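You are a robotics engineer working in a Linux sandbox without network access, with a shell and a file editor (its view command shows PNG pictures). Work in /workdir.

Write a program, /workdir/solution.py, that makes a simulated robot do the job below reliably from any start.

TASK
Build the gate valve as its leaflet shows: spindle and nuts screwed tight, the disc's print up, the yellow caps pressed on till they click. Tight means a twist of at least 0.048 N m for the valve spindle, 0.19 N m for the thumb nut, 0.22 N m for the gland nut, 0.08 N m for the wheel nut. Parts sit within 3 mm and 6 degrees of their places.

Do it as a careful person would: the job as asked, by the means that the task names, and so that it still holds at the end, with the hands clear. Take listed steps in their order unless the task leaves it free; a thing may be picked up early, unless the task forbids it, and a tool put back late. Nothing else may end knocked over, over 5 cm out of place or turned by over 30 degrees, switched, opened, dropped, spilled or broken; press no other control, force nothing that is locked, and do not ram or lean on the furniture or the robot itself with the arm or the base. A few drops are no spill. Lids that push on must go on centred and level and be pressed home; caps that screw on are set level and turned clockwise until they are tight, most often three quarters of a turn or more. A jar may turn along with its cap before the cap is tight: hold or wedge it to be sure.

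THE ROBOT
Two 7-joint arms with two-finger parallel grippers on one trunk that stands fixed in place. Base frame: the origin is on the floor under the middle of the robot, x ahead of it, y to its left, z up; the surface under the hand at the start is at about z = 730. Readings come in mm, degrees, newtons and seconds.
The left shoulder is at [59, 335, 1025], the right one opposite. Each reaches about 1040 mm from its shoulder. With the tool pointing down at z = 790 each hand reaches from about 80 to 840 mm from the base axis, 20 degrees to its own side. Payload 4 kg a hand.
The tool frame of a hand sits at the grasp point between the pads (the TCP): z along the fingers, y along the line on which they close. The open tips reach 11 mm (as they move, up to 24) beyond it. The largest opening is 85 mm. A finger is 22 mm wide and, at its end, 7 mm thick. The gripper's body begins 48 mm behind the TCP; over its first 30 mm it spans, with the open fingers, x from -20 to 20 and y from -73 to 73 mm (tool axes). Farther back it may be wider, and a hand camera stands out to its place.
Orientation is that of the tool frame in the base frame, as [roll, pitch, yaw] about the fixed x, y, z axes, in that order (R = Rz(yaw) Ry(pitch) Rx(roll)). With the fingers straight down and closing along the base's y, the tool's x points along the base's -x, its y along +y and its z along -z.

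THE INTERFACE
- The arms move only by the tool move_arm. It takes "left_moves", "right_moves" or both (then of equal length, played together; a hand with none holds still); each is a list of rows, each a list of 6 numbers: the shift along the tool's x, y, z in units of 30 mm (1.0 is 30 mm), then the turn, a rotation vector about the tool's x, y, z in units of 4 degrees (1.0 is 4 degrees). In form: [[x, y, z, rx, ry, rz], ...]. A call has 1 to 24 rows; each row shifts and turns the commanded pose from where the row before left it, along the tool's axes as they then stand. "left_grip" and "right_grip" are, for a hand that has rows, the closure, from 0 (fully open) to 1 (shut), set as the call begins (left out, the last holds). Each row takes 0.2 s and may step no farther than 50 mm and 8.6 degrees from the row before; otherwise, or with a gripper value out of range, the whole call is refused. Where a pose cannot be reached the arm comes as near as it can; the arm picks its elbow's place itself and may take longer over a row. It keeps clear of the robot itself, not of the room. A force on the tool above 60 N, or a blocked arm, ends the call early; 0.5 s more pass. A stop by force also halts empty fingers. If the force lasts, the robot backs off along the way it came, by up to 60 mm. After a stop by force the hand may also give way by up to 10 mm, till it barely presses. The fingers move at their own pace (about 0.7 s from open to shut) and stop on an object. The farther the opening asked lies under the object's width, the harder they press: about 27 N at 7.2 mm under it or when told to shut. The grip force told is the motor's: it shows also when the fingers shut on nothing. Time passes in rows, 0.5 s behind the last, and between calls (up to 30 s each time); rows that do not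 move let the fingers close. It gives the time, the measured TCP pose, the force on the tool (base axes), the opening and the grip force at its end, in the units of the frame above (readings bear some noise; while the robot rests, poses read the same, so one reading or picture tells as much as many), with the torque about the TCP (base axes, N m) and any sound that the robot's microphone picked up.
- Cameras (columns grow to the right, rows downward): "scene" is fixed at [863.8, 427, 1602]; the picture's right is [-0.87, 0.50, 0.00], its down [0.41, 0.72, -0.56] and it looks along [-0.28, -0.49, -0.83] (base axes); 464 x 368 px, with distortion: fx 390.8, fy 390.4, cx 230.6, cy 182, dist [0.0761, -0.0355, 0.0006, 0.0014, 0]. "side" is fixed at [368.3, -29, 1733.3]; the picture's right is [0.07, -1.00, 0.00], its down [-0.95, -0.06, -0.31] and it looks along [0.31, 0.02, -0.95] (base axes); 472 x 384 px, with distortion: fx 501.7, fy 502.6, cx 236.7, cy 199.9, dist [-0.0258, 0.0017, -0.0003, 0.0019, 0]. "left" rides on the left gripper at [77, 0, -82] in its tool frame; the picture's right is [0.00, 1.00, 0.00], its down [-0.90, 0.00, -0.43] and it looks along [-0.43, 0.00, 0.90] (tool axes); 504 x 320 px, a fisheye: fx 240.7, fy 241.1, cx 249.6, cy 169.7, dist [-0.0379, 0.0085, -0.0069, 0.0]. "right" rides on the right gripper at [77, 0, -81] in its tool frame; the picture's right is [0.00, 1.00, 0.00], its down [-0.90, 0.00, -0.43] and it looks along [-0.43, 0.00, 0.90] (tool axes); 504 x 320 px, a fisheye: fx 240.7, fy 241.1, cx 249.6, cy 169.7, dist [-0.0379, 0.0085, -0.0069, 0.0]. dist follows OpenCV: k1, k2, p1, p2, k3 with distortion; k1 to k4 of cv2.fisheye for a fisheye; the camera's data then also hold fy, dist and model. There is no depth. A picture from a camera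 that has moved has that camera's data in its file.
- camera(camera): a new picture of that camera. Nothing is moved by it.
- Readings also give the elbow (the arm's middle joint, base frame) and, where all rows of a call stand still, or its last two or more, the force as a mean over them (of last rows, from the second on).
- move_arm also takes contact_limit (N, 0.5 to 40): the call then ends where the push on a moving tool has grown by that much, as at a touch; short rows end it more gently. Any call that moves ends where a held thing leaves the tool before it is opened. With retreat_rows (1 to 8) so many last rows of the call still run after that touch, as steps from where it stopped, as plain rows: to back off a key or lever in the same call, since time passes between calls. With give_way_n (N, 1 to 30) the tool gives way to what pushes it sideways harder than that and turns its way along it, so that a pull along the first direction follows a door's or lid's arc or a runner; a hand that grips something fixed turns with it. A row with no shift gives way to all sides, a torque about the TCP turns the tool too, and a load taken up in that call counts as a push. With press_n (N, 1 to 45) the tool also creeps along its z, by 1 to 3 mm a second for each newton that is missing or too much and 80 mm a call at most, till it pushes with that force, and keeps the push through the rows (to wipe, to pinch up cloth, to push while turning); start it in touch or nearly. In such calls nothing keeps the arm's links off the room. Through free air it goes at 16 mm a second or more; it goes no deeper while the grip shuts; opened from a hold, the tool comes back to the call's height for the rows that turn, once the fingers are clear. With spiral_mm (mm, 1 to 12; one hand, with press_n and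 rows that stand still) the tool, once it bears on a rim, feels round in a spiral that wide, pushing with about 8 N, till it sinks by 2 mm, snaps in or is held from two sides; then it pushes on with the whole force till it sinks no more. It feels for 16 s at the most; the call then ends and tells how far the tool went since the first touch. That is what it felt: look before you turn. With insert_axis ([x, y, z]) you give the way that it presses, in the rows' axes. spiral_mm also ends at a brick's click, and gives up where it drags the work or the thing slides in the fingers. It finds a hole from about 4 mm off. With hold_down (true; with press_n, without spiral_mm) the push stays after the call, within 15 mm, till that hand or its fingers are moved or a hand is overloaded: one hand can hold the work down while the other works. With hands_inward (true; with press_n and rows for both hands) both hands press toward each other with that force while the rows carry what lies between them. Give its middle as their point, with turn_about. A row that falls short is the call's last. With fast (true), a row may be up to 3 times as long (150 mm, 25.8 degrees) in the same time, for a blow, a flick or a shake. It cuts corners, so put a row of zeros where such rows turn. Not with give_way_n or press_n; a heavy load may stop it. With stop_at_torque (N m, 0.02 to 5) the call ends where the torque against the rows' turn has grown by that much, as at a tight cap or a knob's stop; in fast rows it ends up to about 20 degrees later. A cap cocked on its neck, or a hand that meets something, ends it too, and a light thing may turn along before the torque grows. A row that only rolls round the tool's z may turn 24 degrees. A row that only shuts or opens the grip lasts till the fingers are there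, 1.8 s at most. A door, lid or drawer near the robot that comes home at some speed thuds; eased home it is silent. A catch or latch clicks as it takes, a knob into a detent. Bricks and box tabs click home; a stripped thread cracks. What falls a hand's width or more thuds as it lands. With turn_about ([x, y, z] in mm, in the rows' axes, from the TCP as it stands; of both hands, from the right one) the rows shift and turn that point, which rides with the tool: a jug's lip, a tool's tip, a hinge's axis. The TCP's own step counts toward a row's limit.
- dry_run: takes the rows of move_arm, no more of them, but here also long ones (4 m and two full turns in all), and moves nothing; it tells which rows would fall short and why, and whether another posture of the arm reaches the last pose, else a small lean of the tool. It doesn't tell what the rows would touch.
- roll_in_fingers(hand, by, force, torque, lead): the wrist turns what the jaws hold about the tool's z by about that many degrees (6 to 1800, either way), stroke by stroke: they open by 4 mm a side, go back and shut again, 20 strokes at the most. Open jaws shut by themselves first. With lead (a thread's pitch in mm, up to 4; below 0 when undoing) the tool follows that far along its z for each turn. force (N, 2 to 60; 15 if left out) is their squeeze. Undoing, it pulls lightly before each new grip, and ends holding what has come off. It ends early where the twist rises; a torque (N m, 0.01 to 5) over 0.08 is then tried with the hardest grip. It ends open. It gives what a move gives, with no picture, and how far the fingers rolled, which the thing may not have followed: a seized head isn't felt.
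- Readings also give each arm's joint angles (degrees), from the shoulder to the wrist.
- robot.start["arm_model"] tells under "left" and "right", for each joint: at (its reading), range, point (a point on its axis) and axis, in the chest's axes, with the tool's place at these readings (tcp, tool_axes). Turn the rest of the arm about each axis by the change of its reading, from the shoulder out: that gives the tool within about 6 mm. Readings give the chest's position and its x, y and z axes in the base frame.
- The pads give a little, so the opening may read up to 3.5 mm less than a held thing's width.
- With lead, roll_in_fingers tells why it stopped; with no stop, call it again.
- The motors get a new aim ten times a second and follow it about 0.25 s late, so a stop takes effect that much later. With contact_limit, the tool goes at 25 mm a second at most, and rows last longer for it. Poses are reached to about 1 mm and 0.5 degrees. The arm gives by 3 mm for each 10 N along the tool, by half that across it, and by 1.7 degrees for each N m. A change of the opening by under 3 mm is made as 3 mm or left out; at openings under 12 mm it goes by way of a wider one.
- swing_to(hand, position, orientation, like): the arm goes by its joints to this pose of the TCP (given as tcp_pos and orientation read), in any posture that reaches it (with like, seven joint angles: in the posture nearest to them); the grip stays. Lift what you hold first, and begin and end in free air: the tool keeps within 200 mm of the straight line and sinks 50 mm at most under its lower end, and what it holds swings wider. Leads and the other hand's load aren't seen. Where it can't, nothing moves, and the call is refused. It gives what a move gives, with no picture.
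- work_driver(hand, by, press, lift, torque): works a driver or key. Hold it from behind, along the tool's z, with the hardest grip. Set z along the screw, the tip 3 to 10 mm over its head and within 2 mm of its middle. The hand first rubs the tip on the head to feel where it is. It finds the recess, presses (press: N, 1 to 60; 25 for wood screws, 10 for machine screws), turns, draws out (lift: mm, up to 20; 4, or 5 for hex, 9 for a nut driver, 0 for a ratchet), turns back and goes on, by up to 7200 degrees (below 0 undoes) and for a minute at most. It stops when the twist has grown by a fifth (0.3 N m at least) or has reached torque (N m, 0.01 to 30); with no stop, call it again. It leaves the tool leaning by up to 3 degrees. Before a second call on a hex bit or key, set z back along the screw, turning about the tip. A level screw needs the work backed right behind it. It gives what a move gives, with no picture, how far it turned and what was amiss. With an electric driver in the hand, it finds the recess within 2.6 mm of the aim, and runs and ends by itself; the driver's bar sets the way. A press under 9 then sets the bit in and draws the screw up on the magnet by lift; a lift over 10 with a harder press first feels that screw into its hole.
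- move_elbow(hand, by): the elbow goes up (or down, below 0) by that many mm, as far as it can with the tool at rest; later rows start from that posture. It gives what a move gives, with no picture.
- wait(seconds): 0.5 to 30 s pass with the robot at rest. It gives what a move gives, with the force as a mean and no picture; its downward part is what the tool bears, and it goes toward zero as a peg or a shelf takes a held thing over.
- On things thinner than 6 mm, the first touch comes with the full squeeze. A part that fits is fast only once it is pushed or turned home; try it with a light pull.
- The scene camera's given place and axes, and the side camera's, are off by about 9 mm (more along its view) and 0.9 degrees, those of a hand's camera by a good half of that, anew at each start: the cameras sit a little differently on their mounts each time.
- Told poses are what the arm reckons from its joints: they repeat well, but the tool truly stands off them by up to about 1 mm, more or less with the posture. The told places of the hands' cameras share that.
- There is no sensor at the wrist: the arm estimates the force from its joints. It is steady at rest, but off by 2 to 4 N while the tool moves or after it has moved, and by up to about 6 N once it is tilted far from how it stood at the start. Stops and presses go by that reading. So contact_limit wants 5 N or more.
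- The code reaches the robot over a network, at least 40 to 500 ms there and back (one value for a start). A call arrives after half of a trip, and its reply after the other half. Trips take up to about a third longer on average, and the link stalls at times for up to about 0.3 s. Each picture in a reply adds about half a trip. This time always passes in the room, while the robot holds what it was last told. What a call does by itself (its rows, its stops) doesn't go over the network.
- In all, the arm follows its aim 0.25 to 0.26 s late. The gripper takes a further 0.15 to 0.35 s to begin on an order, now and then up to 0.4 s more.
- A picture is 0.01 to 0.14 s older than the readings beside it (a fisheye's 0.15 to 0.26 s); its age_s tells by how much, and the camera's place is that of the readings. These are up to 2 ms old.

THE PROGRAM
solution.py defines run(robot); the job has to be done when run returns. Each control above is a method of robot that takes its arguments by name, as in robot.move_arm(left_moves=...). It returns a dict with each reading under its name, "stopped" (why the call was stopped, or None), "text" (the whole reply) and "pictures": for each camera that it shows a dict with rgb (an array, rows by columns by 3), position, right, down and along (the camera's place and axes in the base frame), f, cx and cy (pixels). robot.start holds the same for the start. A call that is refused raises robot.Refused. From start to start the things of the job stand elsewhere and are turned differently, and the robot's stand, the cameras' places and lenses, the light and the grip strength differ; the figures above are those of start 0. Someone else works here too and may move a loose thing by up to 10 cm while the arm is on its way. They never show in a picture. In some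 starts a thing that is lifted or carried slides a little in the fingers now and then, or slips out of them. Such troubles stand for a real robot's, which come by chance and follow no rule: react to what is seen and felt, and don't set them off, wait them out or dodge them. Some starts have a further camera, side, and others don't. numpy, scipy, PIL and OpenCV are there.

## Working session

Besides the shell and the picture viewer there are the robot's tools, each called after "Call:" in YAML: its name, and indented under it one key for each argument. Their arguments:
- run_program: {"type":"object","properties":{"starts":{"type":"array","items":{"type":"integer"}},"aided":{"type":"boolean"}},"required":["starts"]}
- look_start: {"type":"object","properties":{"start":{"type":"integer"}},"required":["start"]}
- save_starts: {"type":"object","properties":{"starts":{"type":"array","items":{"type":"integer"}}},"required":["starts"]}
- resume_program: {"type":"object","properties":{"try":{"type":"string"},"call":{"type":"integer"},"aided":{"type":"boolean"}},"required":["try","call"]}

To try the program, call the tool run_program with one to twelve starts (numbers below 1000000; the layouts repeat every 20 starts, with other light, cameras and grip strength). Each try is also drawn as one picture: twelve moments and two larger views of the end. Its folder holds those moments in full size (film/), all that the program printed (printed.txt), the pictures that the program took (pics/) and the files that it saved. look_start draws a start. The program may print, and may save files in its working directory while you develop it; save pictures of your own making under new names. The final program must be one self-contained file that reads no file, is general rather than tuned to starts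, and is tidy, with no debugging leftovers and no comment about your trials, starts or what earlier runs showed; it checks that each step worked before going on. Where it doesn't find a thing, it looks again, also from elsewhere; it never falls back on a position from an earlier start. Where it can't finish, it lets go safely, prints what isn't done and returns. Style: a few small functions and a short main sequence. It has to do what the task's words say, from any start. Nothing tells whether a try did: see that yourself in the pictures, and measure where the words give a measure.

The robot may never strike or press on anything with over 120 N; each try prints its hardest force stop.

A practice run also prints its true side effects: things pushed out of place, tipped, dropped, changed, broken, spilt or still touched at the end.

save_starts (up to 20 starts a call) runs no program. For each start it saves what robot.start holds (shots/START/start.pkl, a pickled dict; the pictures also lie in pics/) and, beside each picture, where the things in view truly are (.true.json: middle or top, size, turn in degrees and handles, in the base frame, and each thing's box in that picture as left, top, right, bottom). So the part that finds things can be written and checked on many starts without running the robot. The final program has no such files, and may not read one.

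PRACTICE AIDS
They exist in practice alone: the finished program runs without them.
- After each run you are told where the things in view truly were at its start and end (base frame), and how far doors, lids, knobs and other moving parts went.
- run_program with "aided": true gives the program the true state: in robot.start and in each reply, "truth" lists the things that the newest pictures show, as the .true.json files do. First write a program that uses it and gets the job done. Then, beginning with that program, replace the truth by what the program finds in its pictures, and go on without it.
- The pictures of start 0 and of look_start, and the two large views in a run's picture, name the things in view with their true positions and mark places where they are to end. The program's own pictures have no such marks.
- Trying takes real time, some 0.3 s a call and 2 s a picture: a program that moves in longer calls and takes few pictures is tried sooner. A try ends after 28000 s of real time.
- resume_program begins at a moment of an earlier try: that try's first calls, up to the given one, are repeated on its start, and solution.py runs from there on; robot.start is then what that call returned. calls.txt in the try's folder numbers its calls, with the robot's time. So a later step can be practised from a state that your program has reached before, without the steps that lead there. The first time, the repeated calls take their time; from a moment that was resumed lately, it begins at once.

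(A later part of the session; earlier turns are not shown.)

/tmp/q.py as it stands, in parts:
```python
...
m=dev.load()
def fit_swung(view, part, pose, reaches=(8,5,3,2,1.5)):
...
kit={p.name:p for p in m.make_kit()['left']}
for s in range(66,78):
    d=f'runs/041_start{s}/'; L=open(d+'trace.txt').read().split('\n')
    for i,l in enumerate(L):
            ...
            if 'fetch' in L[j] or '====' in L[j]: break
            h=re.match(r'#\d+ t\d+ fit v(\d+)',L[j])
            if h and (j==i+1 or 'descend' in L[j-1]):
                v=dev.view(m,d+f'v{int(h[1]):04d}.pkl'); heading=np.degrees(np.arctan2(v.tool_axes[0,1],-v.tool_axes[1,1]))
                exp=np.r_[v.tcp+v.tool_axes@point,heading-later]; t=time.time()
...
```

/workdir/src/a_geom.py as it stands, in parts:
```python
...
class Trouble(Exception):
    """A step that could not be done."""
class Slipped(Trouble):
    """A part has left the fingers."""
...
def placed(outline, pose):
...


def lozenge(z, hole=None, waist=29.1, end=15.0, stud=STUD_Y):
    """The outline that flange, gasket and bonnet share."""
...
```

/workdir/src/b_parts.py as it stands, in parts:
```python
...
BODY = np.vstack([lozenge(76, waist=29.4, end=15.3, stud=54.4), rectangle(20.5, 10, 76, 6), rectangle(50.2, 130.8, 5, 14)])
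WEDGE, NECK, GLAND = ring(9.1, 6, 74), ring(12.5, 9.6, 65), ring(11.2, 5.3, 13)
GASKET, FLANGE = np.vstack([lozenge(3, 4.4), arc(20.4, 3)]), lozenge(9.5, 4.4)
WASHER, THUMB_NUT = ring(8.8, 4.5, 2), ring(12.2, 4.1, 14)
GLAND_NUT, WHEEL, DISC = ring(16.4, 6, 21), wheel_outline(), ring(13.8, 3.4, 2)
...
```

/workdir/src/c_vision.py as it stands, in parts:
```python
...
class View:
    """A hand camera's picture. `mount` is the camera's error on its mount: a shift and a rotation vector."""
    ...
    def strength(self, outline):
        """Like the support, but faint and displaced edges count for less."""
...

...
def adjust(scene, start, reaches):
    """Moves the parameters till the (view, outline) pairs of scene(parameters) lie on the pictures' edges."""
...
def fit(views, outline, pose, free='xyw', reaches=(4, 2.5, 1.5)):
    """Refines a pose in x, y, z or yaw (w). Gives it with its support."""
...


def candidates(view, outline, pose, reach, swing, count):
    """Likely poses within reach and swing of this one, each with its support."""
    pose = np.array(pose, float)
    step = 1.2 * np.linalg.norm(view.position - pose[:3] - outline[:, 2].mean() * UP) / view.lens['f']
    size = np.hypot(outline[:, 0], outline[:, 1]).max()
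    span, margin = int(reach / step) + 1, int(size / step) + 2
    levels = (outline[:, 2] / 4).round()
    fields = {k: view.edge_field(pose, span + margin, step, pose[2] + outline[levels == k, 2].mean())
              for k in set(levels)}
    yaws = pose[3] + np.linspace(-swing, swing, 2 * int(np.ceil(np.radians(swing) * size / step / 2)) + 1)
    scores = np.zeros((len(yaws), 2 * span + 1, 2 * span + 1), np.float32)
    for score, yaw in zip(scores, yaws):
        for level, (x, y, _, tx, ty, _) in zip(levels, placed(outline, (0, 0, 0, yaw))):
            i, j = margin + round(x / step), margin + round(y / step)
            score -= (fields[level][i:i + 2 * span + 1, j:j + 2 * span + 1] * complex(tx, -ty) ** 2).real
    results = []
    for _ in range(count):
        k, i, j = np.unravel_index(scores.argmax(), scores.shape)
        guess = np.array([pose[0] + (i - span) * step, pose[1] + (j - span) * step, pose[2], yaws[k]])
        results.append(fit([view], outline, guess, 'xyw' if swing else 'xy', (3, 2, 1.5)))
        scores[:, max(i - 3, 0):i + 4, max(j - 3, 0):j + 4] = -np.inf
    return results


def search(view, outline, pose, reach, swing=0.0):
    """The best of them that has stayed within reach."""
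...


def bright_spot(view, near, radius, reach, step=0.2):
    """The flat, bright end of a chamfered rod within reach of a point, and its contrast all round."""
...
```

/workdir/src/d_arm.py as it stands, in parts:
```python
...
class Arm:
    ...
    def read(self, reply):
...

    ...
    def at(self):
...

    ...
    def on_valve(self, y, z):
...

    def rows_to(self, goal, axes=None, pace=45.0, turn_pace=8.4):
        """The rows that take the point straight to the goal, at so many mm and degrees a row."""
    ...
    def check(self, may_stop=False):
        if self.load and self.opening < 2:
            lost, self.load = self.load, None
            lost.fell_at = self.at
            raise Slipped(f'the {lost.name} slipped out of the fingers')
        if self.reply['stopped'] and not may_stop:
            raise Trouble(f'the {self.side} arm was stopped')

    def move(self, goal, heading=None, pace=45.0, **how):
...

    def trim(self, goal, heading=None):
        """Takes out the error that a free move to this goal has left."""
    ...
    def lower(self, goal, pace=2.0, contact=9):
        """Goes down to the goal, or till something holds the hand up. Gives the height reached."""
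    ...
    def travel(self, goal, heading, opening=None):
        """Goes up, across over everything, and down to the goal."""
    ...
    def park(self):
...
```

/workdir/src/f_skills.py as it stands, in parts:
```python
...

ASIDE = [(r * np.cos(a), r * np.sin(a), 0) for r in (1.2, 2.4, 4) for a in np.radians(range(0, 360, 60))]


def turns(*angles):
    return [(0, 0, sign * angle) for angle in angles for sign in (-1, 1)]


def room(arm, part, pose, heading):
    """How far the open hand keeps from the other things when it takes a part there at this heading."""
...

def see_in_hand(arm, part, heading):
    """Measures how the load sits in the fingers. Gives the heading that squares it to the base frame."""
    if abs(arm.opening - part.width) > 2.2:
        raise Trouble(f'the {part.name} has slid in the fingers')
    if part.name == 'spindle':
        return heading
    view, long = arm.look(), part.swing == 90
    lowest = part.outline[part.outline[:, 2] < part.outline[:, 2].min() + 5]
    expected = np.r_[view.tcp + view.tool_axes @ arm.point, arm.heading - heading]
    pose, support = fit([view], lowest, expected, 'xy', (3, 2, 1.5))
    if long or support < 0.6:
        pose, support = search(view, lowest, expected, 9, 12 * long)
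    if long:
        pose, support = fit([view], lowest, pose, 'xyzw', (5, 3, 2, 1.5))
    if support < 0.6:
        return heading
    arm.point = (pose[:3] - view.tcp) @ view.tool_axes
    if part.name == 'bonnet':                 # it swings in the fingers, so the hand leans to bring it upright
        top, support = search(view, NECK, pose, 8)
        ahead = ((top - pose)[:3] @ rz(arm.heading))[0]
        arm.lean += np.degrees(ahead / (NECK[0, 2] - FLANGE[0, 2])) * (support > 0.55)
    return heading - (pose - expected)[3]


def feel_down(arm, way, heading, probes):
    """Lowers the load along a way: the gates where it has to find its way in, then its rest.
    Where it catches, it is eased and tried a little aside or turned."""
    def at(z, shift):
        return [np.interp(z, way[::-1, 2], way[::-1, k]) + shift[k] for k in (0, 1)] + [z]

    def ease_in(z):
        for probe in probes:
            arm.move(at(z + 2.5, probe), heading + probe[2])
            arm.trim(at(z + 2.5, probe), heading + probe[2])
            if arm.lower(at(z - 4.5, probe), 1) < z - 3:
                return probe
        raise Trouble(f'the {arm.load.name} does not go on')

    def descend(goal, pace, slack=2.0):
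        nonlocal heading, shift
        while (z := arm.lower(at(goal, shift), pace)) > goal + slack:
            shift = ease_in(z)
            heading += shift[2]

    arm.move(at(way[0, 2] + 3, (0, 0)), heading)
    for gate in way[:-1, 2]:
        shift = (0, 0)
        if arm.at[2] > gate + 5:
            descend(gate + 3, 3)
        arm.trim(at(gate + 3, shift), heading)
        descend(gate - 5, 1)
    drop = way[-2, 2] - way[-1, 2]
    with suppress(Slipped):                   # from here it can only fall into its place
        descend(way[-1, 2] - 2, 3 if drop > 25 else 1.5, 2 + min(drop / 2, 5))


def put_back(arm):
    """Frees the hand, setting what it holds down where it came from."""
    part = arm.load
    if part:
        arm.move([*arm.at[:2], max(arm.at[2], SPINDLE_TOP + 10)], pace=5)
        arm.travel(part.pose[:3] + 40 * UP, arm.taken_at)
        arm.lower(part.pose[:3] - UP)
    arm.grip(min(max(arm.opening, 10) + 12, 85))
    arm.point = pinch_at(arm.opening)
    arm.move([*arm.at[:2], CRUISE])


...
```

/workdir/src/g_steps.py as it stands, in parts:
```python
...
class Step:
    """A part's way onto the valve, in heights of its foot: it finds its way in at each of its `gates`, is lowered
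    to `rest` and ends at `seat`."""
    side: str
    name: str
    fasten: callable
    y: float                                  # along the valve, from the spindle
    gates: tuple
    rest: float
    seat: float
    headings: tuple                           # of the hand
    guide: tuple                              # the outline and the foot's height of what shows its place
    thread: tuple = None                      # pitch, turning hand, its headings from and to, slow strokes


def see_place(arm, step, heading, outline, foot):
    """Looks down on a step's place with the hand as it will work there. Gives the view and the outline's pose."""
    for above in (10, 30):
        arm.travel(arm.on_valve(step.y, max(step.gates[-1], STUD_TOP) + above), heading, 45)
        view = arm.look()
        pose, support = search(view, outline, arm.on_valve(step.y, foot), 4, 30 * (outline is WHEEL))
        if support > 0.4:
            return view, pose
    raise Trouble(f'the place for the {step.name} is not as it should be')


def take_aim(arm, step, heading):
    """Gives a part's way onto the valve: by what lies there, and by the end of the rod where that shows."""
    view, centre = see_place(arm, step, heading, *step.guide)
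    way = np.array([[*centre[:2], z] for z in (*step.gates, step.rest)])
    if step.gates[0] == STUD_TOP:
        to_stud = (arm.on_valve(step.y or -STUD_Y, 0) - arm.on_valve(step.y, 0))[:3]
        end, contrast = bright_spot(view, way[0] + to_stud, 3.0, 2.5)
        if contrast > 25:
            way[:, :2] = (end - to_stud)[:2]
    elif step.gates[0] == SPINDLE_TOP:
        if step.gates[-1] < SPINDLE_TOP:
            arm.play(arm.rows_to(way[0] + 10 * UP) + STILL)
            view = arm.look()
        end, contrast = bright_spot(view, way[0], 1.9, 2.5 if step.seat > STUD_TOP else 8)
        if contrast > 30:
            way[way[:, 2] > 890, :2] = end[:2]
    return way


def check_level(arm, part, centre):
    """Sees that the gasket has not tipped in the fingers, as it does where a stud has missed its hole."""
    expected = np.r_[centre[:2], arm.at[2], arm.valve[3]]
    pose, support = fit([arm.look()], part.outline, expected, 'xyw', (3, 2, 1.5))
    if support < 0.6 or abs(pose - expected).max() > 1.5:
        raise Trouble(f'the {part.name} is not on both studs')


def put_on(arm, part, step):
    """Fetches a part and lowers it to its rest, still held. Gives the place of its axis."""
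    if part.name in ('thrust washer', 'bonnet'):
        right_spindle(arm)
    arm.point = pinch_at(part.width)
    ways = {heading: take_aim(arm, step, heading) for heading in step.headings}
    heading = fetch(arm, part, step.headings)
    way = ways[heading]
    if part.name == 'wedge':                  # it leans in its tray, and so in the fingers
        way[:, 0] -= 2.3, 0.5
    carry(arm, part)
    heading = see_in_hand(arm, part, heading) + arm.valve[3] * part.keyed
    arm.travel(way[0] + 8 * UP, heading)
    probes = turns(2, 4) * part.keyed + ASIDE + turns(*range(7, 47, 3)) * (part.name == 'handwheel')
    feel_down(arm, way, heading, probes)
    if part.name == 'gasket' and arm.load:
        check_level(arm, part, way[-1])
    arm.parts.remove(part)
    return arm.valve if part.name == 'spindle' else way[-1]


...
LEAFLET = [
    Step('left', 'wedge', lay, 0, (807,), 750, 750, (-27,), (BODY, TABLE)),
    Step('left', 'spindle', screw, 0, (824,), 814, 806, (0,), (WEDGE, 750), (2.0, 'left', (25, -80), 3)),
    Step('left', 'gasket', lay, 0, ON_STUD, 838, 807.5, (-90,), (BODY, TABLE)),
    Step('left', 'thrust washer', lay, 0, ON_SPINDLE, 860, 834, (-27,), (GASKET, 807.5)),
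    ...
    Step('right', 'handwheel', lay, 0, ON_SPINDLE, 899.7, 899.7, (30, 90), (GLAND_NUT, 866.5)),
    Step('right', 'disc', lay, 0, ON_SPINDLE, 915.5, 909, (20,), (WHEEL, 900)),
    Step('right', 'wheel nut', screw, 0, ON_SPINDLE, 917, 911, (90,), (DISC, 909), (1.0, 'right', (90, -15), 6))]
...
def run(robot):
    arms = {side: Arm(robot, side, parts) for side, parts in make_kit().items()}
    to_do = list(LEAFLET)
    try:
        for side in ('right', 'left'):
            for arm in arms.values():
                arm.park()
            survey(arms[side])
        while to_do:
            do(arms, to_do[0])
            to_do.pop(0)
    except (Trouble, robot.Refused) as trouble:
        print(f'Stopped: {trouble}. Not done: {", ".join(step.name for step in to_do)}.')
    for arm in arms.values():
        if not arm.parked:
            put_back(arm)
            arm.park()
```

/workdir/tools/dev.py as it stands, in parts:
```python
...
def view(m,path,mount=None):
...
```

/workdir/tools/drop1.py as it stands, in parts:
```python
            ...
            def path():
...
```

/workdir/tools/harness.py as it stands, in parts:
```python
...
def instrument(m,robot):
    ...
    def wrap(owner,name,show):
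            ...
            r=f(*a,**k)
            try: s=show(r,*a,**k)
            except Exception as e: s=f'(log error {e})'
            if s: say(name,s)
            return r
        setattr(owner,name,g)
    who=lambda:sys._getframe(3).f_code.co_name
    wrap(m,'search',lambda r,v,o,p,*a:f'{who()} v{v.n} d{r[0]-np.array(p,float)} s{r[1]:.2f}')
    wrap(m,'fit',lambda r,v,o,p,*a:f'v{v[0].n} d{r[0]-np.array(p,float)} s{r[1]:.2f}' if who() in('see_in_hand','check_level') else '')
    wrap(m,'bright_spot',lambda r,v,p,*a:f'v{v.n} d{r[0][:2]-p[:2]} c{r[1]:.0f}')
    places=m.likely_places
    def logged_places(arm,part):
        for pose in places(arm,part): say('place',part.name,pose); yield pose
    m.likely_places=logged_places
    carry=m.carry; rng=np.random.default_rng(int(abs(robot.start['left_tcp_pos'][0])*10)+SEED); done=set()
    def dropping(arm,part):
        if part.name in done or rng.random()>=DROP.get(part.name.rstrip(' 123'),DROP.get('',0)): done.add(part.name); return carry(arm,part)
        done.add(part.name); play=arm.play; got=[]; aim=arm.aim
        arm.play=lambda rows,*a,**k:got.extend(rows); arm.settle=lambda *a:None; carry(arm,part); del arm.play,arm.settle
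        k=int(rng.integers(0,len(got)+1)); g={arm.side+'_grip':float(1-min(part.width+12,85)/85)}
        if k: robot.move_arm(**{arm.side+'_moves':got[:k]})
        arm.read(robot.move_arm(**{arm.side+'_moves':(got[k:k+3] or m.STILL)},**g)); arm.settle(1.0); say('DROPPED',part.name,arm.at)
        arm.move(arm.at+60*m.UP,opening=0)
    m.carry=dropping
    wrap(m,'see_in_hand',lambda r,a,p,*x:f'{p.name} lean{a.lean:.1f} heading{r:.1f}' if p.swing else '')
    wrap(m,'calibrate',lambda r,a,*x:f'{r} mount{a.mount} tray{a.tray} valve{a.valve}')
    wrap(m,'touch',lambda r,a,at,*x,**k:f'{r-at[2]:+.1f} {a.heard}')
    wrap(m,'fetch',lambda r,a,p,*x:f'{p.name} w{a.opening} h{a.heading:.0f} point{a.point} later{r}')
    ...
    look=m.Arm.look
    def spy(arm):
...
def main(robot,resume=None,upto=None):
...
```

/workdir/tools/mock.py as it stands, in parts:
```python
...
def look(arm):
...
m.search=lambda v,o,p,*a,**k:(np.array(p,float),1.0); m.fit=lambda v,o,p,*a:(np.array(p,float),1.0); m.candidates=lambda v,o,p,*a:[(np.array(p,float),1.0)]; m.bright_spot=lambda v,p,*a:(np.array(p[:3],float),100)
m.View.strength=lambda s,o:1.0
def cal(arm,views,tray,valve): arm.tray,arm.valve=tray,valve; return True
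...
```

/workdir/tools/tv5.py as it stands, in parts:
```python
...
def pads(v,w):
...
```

View /workdir/view/m.png

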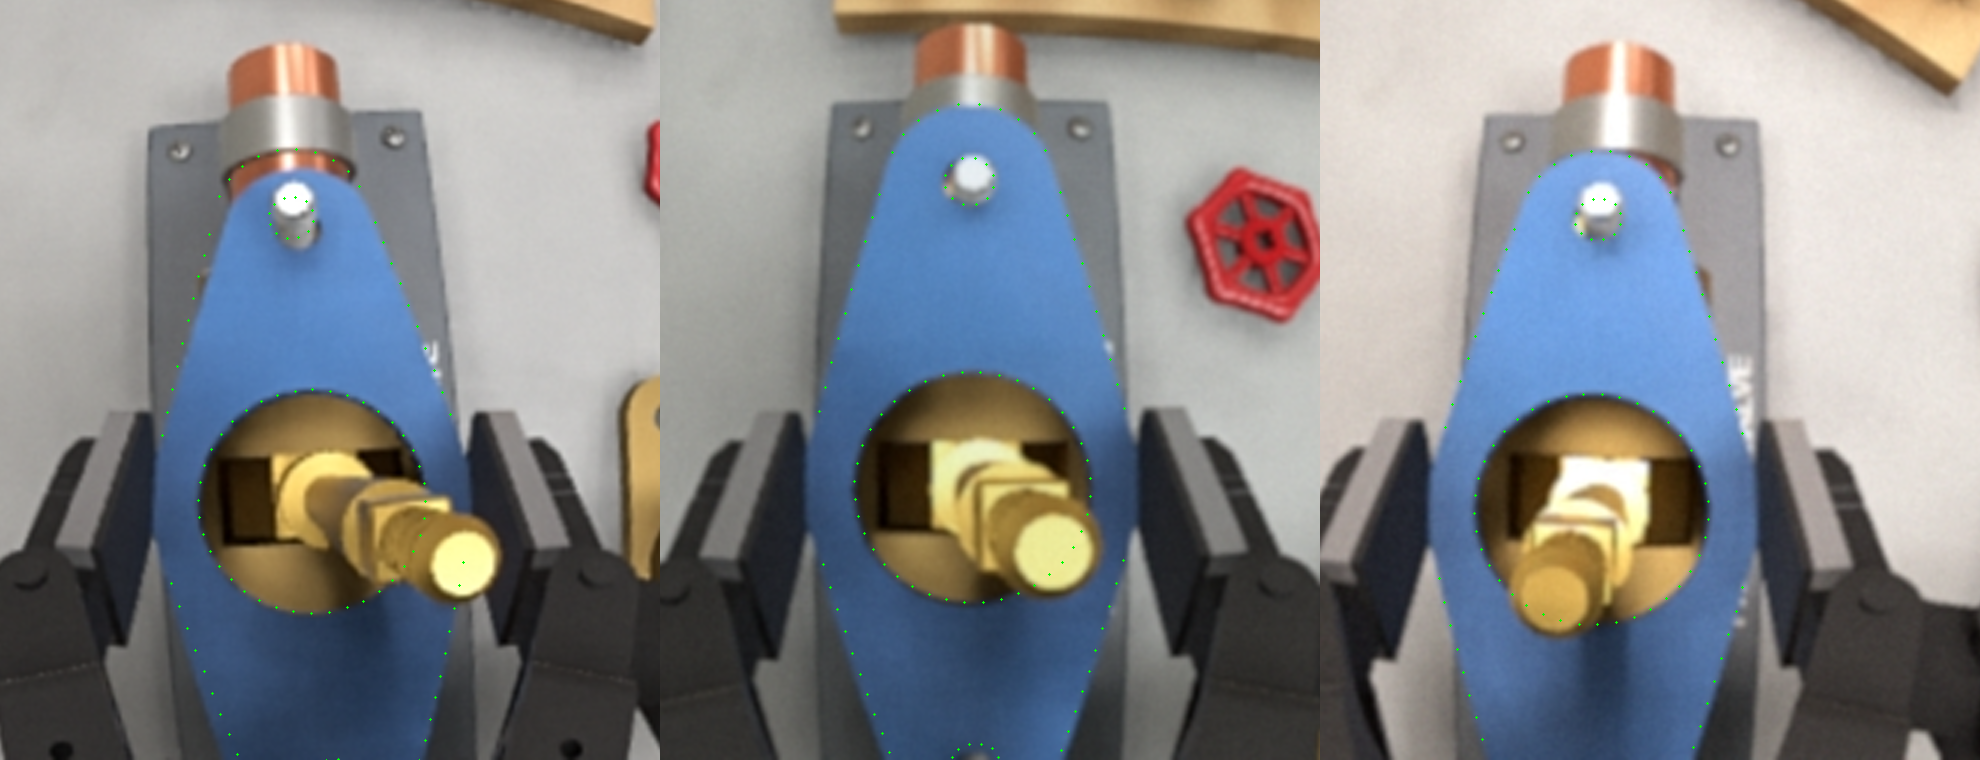

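```bash
cd /workdir; cat > /tmp/q2.py <<'E'
exec(open('/tmp/q.py').read().split('for s in range')[0])
V={'front':[],'rack':[]}
for s in range(66,78):
    d=f'runs/041_start{s}/'; L=open(d+'trace.txt').read().split('\n')
    for i,l in enumerate(L):
        g=re.search(r'fetch (gasket) w\S+ h\S+ point\[(.*)\] later(\S+)',l)
        if not g: continue
        point=np.array(g[2].split(),float); later=float(g[3])
        h=re.match(r'#\d+ t\d+ fit v(\d+)',L[i+1])
        v=dev.view(m,d+f'v{int(h[1]):04d}.pkl'); heading=np.degrees(np.arctan2(v.tool_axes[0,1],-v.tool_axes[1,1]))
        V['front'].append((v,np.r_[v.tcp+v.tool_axes@point,heading-later]))
        h=re.search(r'approach v(\d+) d\[(.*)\]',L[i-1]); p=re.search(r'place gasket \[(.*)\]',L[i-2])
        V['rack'].append((dev.view(m,d+f'v{int(h[1]):04d}.pkl'),np.array(p[1].split(),float)+np.array(h[2].split(),float)))
import dataclasses
for name,vs in V.items():
    res=[]
    for v,p in vs:
        def out(x): return np.vstack([m.lozenge(3,4.4+x[7],29.1+x[3],15+x[4],54+x[5]),m.arc(20.4+x[6],3,count=40)])
        def out(x):
            o=m.arc; m.arc=lambda r,z,y=0.,s=0.,e=360.,count=None:o(r,z,y,s,e,count or 40)
            try: return np.vstack([m.lozenge(3,4.4+x[7],29.1+x[3],15+x[4],54+x[5]),m.arc(20.4+x[6],3)])
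            finally: m.arc=o
        x=m.adjust(lambda x:[(v,m.placed(out(x),p+[x[0],x[1],0,x[2]]))],np.zeros(8),(4,3,2,1.5,1.5)); res.append(x)
    print(name,np.median(res,0),np.std(res,0))
    print(np.array([fit_swung(v,kit['gasket'],p)[0][[2,4]] for v,p in vs]).T)
for dims in ((4.4,28.9,14.9,54.2,20.2),(4.5,28.8,15,54.2,20.1),(4.5,29,15,54,20)):
    part=dataclasses.replace(kit['gasket'],outline=np.vstack([m.lozenge(3,*dims[:4]),m.arc(dims[4],3)]))
    for name,vs in V.items():
        r=np.array([np.r_[fit_swung(v,part,p)] for v,p in vs]); print(dims,name,r.mean(0),r.std(0))
E
python3 /tmp/q2.py
```

```text
front [-0.84 -0.24  0.04 -0.12  0.3  -0.38 -0.38 -0.31] [0.45 0.38 0.19 0.11 0.06 0.21 0.1  0.03]
[[-2.36 -2.13 -2.97 -0.95 -1.97 -0.94 -0.44 -1.58 -0.89 -2.05 -1.22 -1.85 -1.98 -0.78]
 [ 2.43  1.89  3.13  1.8   3.38  1.44  0.39  1.5   1.02  2.8   0.85  2.13  2.44  1.42]]
rack [ 0.    0.03 -0.01  0.1  -0.07  0.19  0.01 -0.03] [0.03 0.09 0.04 0.11 0.06 0.15 0.09 0.08]
[[ 0.02 -0.51 -0.73  0.29  0.42  0.53  0.36 -0.31  0.57  0.48  0.18 -0.1   0.15  0.91]
 [-0.17  0.24  0.53  0.11  0.35 -0.34 -0.26 -0.1   0.32  0.07 -0.16 -0.07  0.05 -0.37]]
(4.4, 28.9, 14.9, 54.2, 20.2) front [-0.71 -0.14 -0.45  0.05  0.6   0.93] [0.47 0.46 0.73 0.16 0.87 0.03]
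(4.4, 28.9, 14.9, 54.2, 20.2) rack [ 0.01 -0.04  1.01 -0.01 -1.07  1.  ] [0.05 0.09 0.47 0.07 0.25 0.  ]
(4.5, 28.8, 15, 54.2, 20.1) front [-0.69 -0.18  0.05  0.02 -0.17  0.95] [0.46 0.44 0.68 0.19 0.8  0.02]
(4.5, 28.8, 15, 54.2, 20.1) rack [-0.01 -0.1   1.39  0.   -1.81  1.  ] [0.07 0.09 0.49 0.1  0.3  0.01]
(4.5, 29, 15, 54, 20) front [-0.67 -0.13  0.21 -0.01  0.04  0.95] [0.45 0.4  0.53 0.18 0.55 0.01]
(4.5, 29, 15, 54, 20) rack [-0.02 -0.17  1.3   0.02 -1.5   0.99] [0.1  0.12 0.53 0.12 0.2  0.02]
```

```bash
cd /workdir; cp -r src /tmp/src_041; python3 - <<'E'
import re
def sub(f,a,b):
    s=open(f).read(); assert s.count(a)==1,(f,a,s.count(a)); open(f,'w').write(s.replace(a,b))
sub('src/b_parts.py',"np.vstack([lozenge(3, 4.4), arc(20.4, 3)])","np.vstack([lozenge(3, 4.5), arc(20, 3)])")
sub('src/c_vision.py','''def candidates(view,''','''def fit_tipped(view, part, pose):
    """Refines the pose of a held part that may have tipped about the line between the pads.
    Gives it with that angle and its support."""
    def scene(change):
        tip = Rotation.from_rotvec(change[4] * view.tool_axes[:, 1], degrees=True).as_matrix()
        outline = placed(np.vstack([part.outline, np.zeros(6)]), (0, 0, -part.grip, pose[3] + change[3]))
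        return np.c_[outline[:, :3] @ tip.T + pose[:3] + change[:3] + part.grip * UP, outline[:, 3:] @ tip.T]
    fits = [adjust(lambda x: [(view, scene(x)[:-1])], [0, 0, 0, 0, angle], (8, 5, 3, 2, 1.5)) for angle in range(-12, 13, 6)]
    best = max(fits, key=lambda x: view.strength(scene(x)[:-1]))
    return np.r_[scene(best)[-1, :3], pose[3] + best[3]], best[4], view.support(scene(best)[:-1])


def candidates(view,''')
sub('src/d_arm.py','''        if self.load and self.opening < 2:
            lost, self.load = self.load, None
            lost.fell_at = self.at
            raise Slipped(f'the {lost.name} slipped out of the fingers')
        if self.reply['stopped'] and not may_stop:
''','''        emptied = 'left the tool' in self.reply['text']
        if self.load and (emptied or self.opening < 2):
            lost, self.load = self.load, None
            lost.fell_at = self.at
            raise Slipped(f'the {lost.name} slipped out of the fingers')
        if self.reply['stopped'] and not (may_stop or emptied):
''')
s=open('src/f_skills.py').read()
a=s.index('def see_in_hand'); b=s.index('def feel_down')
s=s[:a]+'''def see_in_hand(arm, heading, yaw, most_tip=7):
    """Measures how the load sits in the fingers, and leans the hand to level it.
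    Corrects the heading that turns it to this yaw."""
    part = arm.load
    if abs(arm.opening - part.width) > 2.2:
        raise Trouble(f'the {part.name} has slid in the fingers')
    if part.name == 'spindle':
        return heading
    view = arm.look()
    expected = np.r_[view.tcp + view.tool_axes @ arm.point, yaw + arm.heading - heading]
    if part.swing == 90:
        pose, tip, support = fit_tipped(view, part, expected)
        arm.lean -= tip
        if support < 0.6 or abs(tip) > most_tip or abs(arm.lean - LEAN) > 8:
            raise Trouble(f'the {part.name} has tipped in the fingers')
    else:
        pose, support = fit([view], part.outline, expected, 'xy', (3, 2, 1.5))
        if support < 0.6:
            pose, support = search(view, part.outline, expected, 9)
    if support < 0.6:
        return heading
    arm.point = (pose[:3] - view.tcp) @ view.tool_axes
    return heading - (pose - expected)[3]


'''+s[b:]
open('src/f_skills.py','w').write(s)
sub('src/f_skills.py','''            descend(gate + 3, 3)
        arm.trim(at(gate + 3, shift), heading)
''','''            descend(gate + 3, 3)
        heading = see_in_hand(arm, heading, way[0, 3])
        arm.move(at(gate + 3, shift), heading)
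        arm.trim(at(gate + 3, shift), heading)
''')
sub('src/f_skills.py',"    arm.move(at(way[0, 2] + 3, (0, 0)), heading)\n","    arm.travel(way[0, :3] + 5 * UP, heading)\n")
sub('src/f_skills.py',"        if arm.at[2] > gate + 5:\n","        if arm.at[2] > gate + 8:\n")
sub('src/f_skills.py','''    if part:
        arm.move([*arm.at[:2], max(arm.at[2], SPINDLE_TOP + 10)], pace=5)
        arm.travel(part.pose[:3] + 40 * UP, arm.taken_at)
        arm.lower(part.pose[:3] - UP)
''','''    if part:
        with suppress(Slipped):
            arm.move([*arm.at[:2], max(arm.at[2], SPINDLE_TOP + 10)], pace=5)
            arm.travel(part.pose[:3] + 40 * UP, arm.taken_at)
            arm.lower(part.pose[:3] - UP)
''')
g='src/g_steps.py'
sub(g,"def see_place(arm, step, heading, outline, foot):","def see_place(arm, step, heading, outline, foot, swing=0):")
sub(g,"arm.on_valve(step.y, foot), 4, 30 * (outline is WHEEL))","arm.on_valve(step.y, foot), 4, swing)")
sub(g,'''    way = np.array([[*centre[:2], z] for z in (*step.gates, step.rest)])
    if step.gates[0] == STUD_TOP:
        to_stud = (arm.on_valve(step.y or -STUD_Y, 0) - arm.on_valve(step.y, 0))[:3]
        end, contrast = bright_spot(view, way[0] + to_stud, 3.0, 2.5)
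        if contrast > 25:
            way[:, :2] = (end - to_stud)[:2]
''','''    way = np.array([[*centre[:2], z, centre[3]] for z in (*step.gates, step.rest)])
    if step.y:
        end, contrast = bright_spot(view, way[0], 3.0, 2.5)
        if contrast > 25:
            way[:, :2] = end[:2]
''')
sub(g,"arm.rows_to(way[0] + 10 * UP)","arm.rows_to(way[0, :3] + 10 * UP)")
s=open(g).read(); a=s.index('def check_level'); b=s.index('def put_on'); open(g,'w').write(s[:a]+s[b:])
sub(g,'''    heading = see_in_hand(arm, part, heading) + arm.valve[3] * part.keyed
    arm.travel(way[0] + 8 * UP, heading)
    probes = turns(2, 4) * part.keyed + ASIDE + turns(*range(7, 47, 3)) * (part.name == 'handwheel')
    feel_down(arm, way, heading, probes)
    if part.name == 'gasket' and arm.load:
        check_level(arm, part, way[-1])
''','''    heading = see_in_hand(arm, heading + way[0, 3] * part.keyed, way[0, 3])
    heading = feel_down(arm, way, heading, probes_for(part))
    if part.name == 'gasket' and arm.load:    # it tips where a stud has missed its hole
        see_in_hand(arm, heading, way[0, 3], most_tip=4)
''')
sub(g,"(-27,), (BODY, TABLE))","(-27,), (BODY, TABLE, 2))")
sub(g,"(-90,), (BODY, TABLE))","(-90,), (BODY, TABLE, 2))")
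sub(g,"(WHEEL, 900))","(WHEEL, 900, 30))")
sub(g,"    guide: tuple                              # the outline and the foot's height of what shows its place","    guide: tuple                              # what shows its place: the outline, its foot's height, its play in yaw")
sub(g,'''        if not arm.parked:
            put_back(arm)
            arm.park()
''','''        if not arm.parked:
            with suppress(Trouble, robot.Refused):
                put_back(arm)
                arm.park()
''')
sub('src/f_skills.py','''ASIDE = [(r * np.cos(a), r * np.sin(a), 0) for r in (1.2, 2.4, 4) for a in np.radians(range(0, 360, 60))]


def turns(*angles):
    return [(0, 0, sign * angle) for angle in angles for sign in (-1, 1)]


''','')
sub('src/f_skills.py','''def feel_down(arm, way, heading, probes):
    """Lowers the load along a way: the gates where it has to find its way in, then its rest.
    Where it catches, it is eased and tried a little aside or turned."""
''','''def probes_for(part):
    """The shifts and turns with which a part that has caught is tried again."""
    def turns(*angles):
        return [(0, 0, sign * angle) for angle in angles for sign in (-1, 1)]
    aside = [(r * np.cos(a), r * np.sin(a), 0) for r in (1.2, 2.4, 4) for a in np.radians(range(0, 360, 60))]
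    if part.swing == 90:
        return turns(1, 2) + aside[:6]
    return turns(2, 4) * part.keyed + aside + turns(*range(7, 47, 3)) * (part.name == 'handwheel')


def feel_down(arm, way, heading):
    """Lowers the load along a way: the gates where it has to find its way in, then its rest.
    Where it catches, it is eased and tried a little aside or turned. Gives the heading with which it went in."""
''')
sub('src/f_skills.py',"        for probe in probes:\n","        for probe in probes_for(arm.load):\n")
sub('src/f_skills.py',"2 + min(drop / 2, 5))\n","2 + min(drop / 2, 5))\n    return heading\n")
sub(g,"feel_down(arm, way, heading, probes_for(part))","feel_down(arm, way, heading)")
h='tools/harness.py'
sub(h,"if who() in('see_in_hand','check_level') else '')","if who() in('see_in_hand','check_level') else '')\n    wrap(m,'fit_tipped',lambda r,v,part,p:f'v{v.n} d{r[0]-p} tip{r[1]:.1f} s{r[2]:.2f}')")
sub(h,"    wrap(m,'see_in_hand',lambda r,a,p,*x:f'{p.name} lean{a.lean:.1f} heading{r:.1f}' if p.swing else '')\n","")
sub('tools/mock.py',"m.View.strength=","m.fit_tipped=lambda v,part,p:(np.array(p,float),0.,1.)\nm.View.strength=")
E
grep -n "ASIDE\|turns(" src/*.py; python3 tools/mock.py
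```

```text
src/f_skills.py:97:    def turns(*angles):
src/f_skills.py:101:        return turns(1, 2) + aside[:6]
src/f_skills.py:102:    return turns(2, 4) * part.keyed + aside + turns(*range(7, 47, 3)) * (part.name == 'handwheel')
wedge 43; spindle 172; gasket 41; thrust washer 53; bonnet 73; washer 1 45; washer 2 39; thumb nut 1 270; thumb nut 2 270; cap 1 52; cap 2 49; packing ring 1 51; packing ring 2 45; packing ring 3 46; gland 45; gland nut 204; handwheel 52; disc 37; wheel nut 253; 
 1916.0000000001673 971 103
```

```bash
cd /workdir; sed -i 's/arm.travel(way\[0, :3\] + 5 \* UP, heading)/arm.travel(way[0, :3] + 8 * UP, heading)/; s/if arm.at\[2\] > gate + 8:/if arm.at[2] > gate + 12:/' src/f_skills.py; cat > solution.py <<'E'
import sys; sys.path.insert(0,'/workdir/tools')
import harness
def run(robot): harness.main(robot,upto=7)
E
python3 tools/mock.py | tail -1
```

```text
 1916.0000000001673 971 103
```

Call:
run_program:
  starts: [67,69,74,75]

```text
start 67: the program ran to its end; ended at 746 s after 356 calls; force stops 0; side effects: none; picture: runs/042_start67/film.png
truly, at the start (base frame, mm): gate wedge middle [727.0, 290.0, 785.0], turned -89.0 degrees; thrust washer middle [731.0, 177.0, 757.0], turned -89.0 degrees; bonnet gasket middle [570.0, 232.0, 758.0], turned -89.0 degrees; valve bonnet middle [568.0, 44.0, 762.0], turned -78.0 degrees; bonnet washer middle [755.0, -301.0, 757.0], turned -125.0 degrees; bonnet washer middle [710.0, -270.0, 757.0], turned -125.0 degrees; packing ring middle [652.0, 288.0, 757.0], turned -89.0 degrees; packing ring middle [653.0, 234.0, 757.0], turned -89.0 degrees; packing ring middle [654.0, 180.0, 757.0], turned -89.0 degrees; packing gland middle [665.0, -238.0, 754.0], turned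 -125.0 degrees; spare handwheel middle [575.0, -90.0, 734.0], turned -100.0 degrees; wheel disc middle [634.0, -283.0, 757.0], turned -125.0 degrees; valve spindle middle [730.0, 230.0, 807.0], turned -89.0 degrees; thumb nut middle [724.0, -346.0, 755.0], turned -125.0 degrees; stud cap middle [694.0, -390.0, 755.0], turned -125.0 degrees; thumb nut middle [679.0, -314.0, 755.0], turned -125.0 degrees
truly, at the end (base frame, mm): bonnet gasket middle [740.0, -21.0, 809.0], turned -90.0 degrees; valve bonnet middle [741.0, -21.0, 843.0], turned -90.0 degrees; bonnet washer middle [740.0, -74.0, 821.0], turned -98.0 degrees; bonnet washer middle [740.0, 34.0, 821.0], turned -160.0 degrees; packing ring middle [652.0, 288.0, 757.0], turned -89.0 degrees; packing ring middle [653.0, 234.0, 757.0], turned -89.0 degrees; packing ring middle [654.0, 180.0, 757.0], turned -89.0 degrees; packing gland middle [665.0, -239.0, 754.0], turned -125.0 degrees; spare handwheel middle [575.0, -90.0, 734.0], turned -100.0 degrees; wheel disc middle [634.0, -283.0, 757.0], turned -125.0 degrees; valve spindle middle [741.0, -20.0, 865.0], turned -90.0 degrees; thumb nut middle [724.0, -346.0, 755.0], turned -125.0 degrees; stud cap middle [694.0, -390.0, 755.0], turned -125.0 degrees; thumb nut middle [679.0, -314.0, 755.0], turned -125.0 degrees; stud cap middle [648.0, -359.0, 755.0], turned -125.0 degrees; gland nut middle [606.0, -227.0, 758.0], turned -125.0 degrees
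#164 the gasket has tipped in the fingers; trying again
end #356 t746

start 69: the program ran to its end; ended at 617 s after 320 calls; force stops 0; side effects: none; picture: runs/042_start69/film.png
truly, at the start (base frame, mm): gate wedge middle [771.0, 298.0, 785.0], turned -86.0 degrees; thrust washer middle [780.0, 185.0, 757.0], turned -86.0 degrees; bonnet gasket middle [616.0, 231.0, 758.0], turned -86.0 degrees; valve bonnet middle [572.0, 24.0, 762.0], turned -59.0 degrees; bonnet washer middle [761.0, -217.0, 757.0], turned -98.0 degrees; bonnet washer middle [706.0, -209.0, 757.0], turned -98.0 degrees; packing ring middle [695.0, 291.0, 757.0], turned -86.0 degrees; packing ring middle [699.0, 237.0, 757.0], turned -86.0 degrees; packing ring middle [703.0, 183.0, 757.0], turned -86.0 degrees; packing gland middle [652.0, -201.0, 754.0], turned -98.0 degrees; spare handwheel middle [610.0, -112.0, 734.0], turned -73.0 degrees; wheel disc middle [644.0, -255.0, 757.0], turned -98.0 degrees; valve spindle middle [776.0, 238.0, 807.0], turned -86.0 degrees; thumb nut middle [753.0, -271.0, 755.0], turned -98.0 degrees; stud cap middle [745.0, -324.0, 755.0], turned -98.0 degrees; thumb nut middle [698.0, -263.0, 755.0], turned -98.0 degrees
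truly, at the end (base frame, mm): gate wedge middle [740.0, -21.0, 787.0], turned -90.0 degrees; thrust washer middle [740.0, -20.0, 835.0], turned -109.0 degrees; bonnet gasket middle [740.0, -20.0, 809.0], turned -91.0 degrees; valve bonnet middle [740.0, -20.0, 843.0], turned -90.0 degrees; bonnet washer middle [740.0, -74.0, 821.0], turned -63.0 degrees; bonnet washer middle [740.0, 34.0, 821.0], turned -134.0 degrees; packing ring middle [695.0, 291.0, 757.0], turned -86.0 degrees; packing ring middle [699.0, 237.0, 757.0], turned -86.0 degrees; packing ring middle [703.0, 183.0, 757.0], turned -86.0 degrees; packing gland middle [652.0, -201.0, 754.0], turned -98.0 degrees; spare handwheel middle [610.0, -112.0, 734.0], turned -73.0 degrees; wheel disc middle [644.0, -255.0, 757.0], turned -98.0 degrees; valve spindle middle [739.0, -21.0, 865.0], turned -90.0 degrees; thumb nut middle [753.0, -271.0, 755.0], turned -98.0 degrees; stud cap middle [745.0, -324.0, 755.0], turned -98.0 degrees; thumb nut middle [698.0, -263.0, 755.0], turned -98.0 degrees
end #320 t616

start 74: the program ran to its end; ended at 751 s after 338 calls; force stops 0; side effects: none; picture: runs/042_start74/film.png
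truly, at the start (base frame, mm): gate wedge middle [724.0, 296.0, 785.0], turned -86.0 degrees; thrust washer middle [734.0, 183.0, 757.0], turned -86.0 degrees; bonnet gasket middle [570.0, 229.0, 758.0], turned -86.0 degrees; valve bonnet middle [604.0, 22.0, 762.0], turned -78.0 degrees; bonnet washer middle [766.0, -264.0, 757.0], turned -106.0 degrees; bonnet washer middle [714.0, -248.0, 757.0], turned -106.0 degrees; packing ring middle [648.0, 289.0, 757.0], turned -86.0 degrees; packing ring middle [652.0, 235.0, 757.0], turned -86.0 degrees; packing ring middle [657.0, 181.0, 757.0], turned -86.0 degrees; packing gland middle [661.0, -233.0, 754.0], turned -106.0 degrees; spare handwheel middle [576.0, -123.0, 734.0], turned -48.0 degrees; wheel disc middle [646.0, -284.0, 757.0], turned -106.0 degrees; valve spindle middle [730.0, 236.0, 807.0], turned -86.0 degrees; thumb nut middle [751.0, -315.0, 755.0], turned -106.0 degrees; stud cap middle [736.0, -367.0, 755.0], turned -106.0 degrees; thumb nut middle [698.0, -300.0, 755.0], turned -106.0 degrees
truly, at the end (base frame, mm): gate wedge middle [740.0, -20.0, 787.0], turned -91.0 degrees; thrust washer middle [741.0, -21.0, 835.0], turned -90.0 degrees; bonnet gasket middle [740.0, -20.0, 809.0], turned -90.0 degrees; valve bonnet middle [741.0, -21.0, 843.0], turned -90.0 degrees; bonnet washer middle [740.0, -74.0, 821.0], turned -93.0 degrees; bonnet washer middle [740.0, 34.0, 821.0], turned -153.0 degrees; packing ring middle [648.0, 289.0, 757.0], turned -86.0 degrees; packing ring middle [652.0, 235.0, 757.0], turned -86.0 degrees; packing ring middle [656.0, 181.0, 757.0], turned -86.0 degrees; packing gland middle [661.0, -233.0, 754.0], turned -106.0 degrees; spare handwheel middle [576.0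, -123.0, 734.0], turned -48.0 degrees; wheel disc middle [646.0, -284.0, 757.0], turned -106.0 degrees; valve spindle middle [741.0, -20.0, 865.0], turned -90.0 degrees; thumb nut middle [751.0, -315.0, 755.0], turned -106.0 degrees; stud cap middle [736.0, -367.0, 755.0], turned -106.0 degrees; thumb nut middle [698.0, -300.0, 755.0], turned -106.0 degrees
157 REFUSED swing_to it found no way there; nothing moved
end #338 t751

start 75: the program ran to its end; ended at 676 s after 317 calls; force stops 0; side effects: none; picture: runs/042_start75/film.png
truly, at the start (base frame, mm): gate wedge middle [764.0, 313.0, 785.0], turned -91.0 degrees; thrust washer middle [763.0, 200.0, 757.0], turned -91.0 degrees; bonnet gasket middle [604.0, 262.0, 758.0], turned -91.0 degrees; valve bonnet middle [567.0, 15.0, 762.0], turned -95.0 degrees; bonnet washer middle [741.0, -232.0, 757.0], turned -80.0 degrees; bonnet washer middle [687.0, -241.0, 757.0], turned -80.0 degrees; packing ring middle [688.0, 314.0, 757.0], turned -91.0 degrees; packing ring middle [687.0, 260.0, 757.0], turned -91.0 degrees; packing ring middle [686.0, 206.0, 757.0], turned -91.0 degrees; packing gland middle [633.0, -251.0, 754.0], turned -80.0 degrees; spare handwheel middle [566.0, -121.0, 734.0], turned -105.0 degrees; wheel disc middle [642.0, -304.0, 757.0], turned -80.0 degrees; valve spindle middle [764.0, 253.0, 807.0], turned -91.0 degrees; thumb nut middle [751.0, -285.0, 755.0], turned -80.0 degrees; stud cap middle [760.0, -338.0, 755.0], turned -80.0 degrees; thumb nut middle [696.0, -295.0, 755.0], turned -80.0 degrees
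truly, at the end (base frame, mm): gate wedge middle [740.0, -20.0, 787.0], turned -90.0 degrees; thrust washer middle [740.0, -21.0, 835.0], turned -114.0 degrees; bonnet gasket middle [740.0, -20.0, 809.0], turned -90.0 degrees; valve bonnet middle [740.0, -20.0, 843.0], turned -91.0 degrees; bonnet washer middle [740.0, -75.0, 821.0], turned -63.0 degrees; bonnet washer middle [740.0, 33.0, 821.0], turned -123.0 degrees; packing ring middle [688.0, 314.0, 757.0], turned -91.0 degrees; packing ring middle [687.0, 260.0, 757.0], turned -91.0 degrees; packing ring middle [686.0, 206.0, 757.0], turned -91.0 degrees; packing gland middle [633.0, -251.0, 754.0], turned -80.0 degrees; spare handwheel middle [566.0, -121.0, 734.0], turned -105.0 degrees; wheel disc middle [642.0, -304.0, 757.0], turned -80.0 degrees; valve spindle middle [740.0, -20.0, 865.0], turned -89.0 degrees; thumb nut middle [751.0, -285.0, 755.0], turned -80.0 degrees; stud cap middle [760.0, -338.0, 755.0], turned -80.0 degrees; thumb nut middle [696.0, -295.0, 755.0], turned -80.0 degrees
end #317 t676
```

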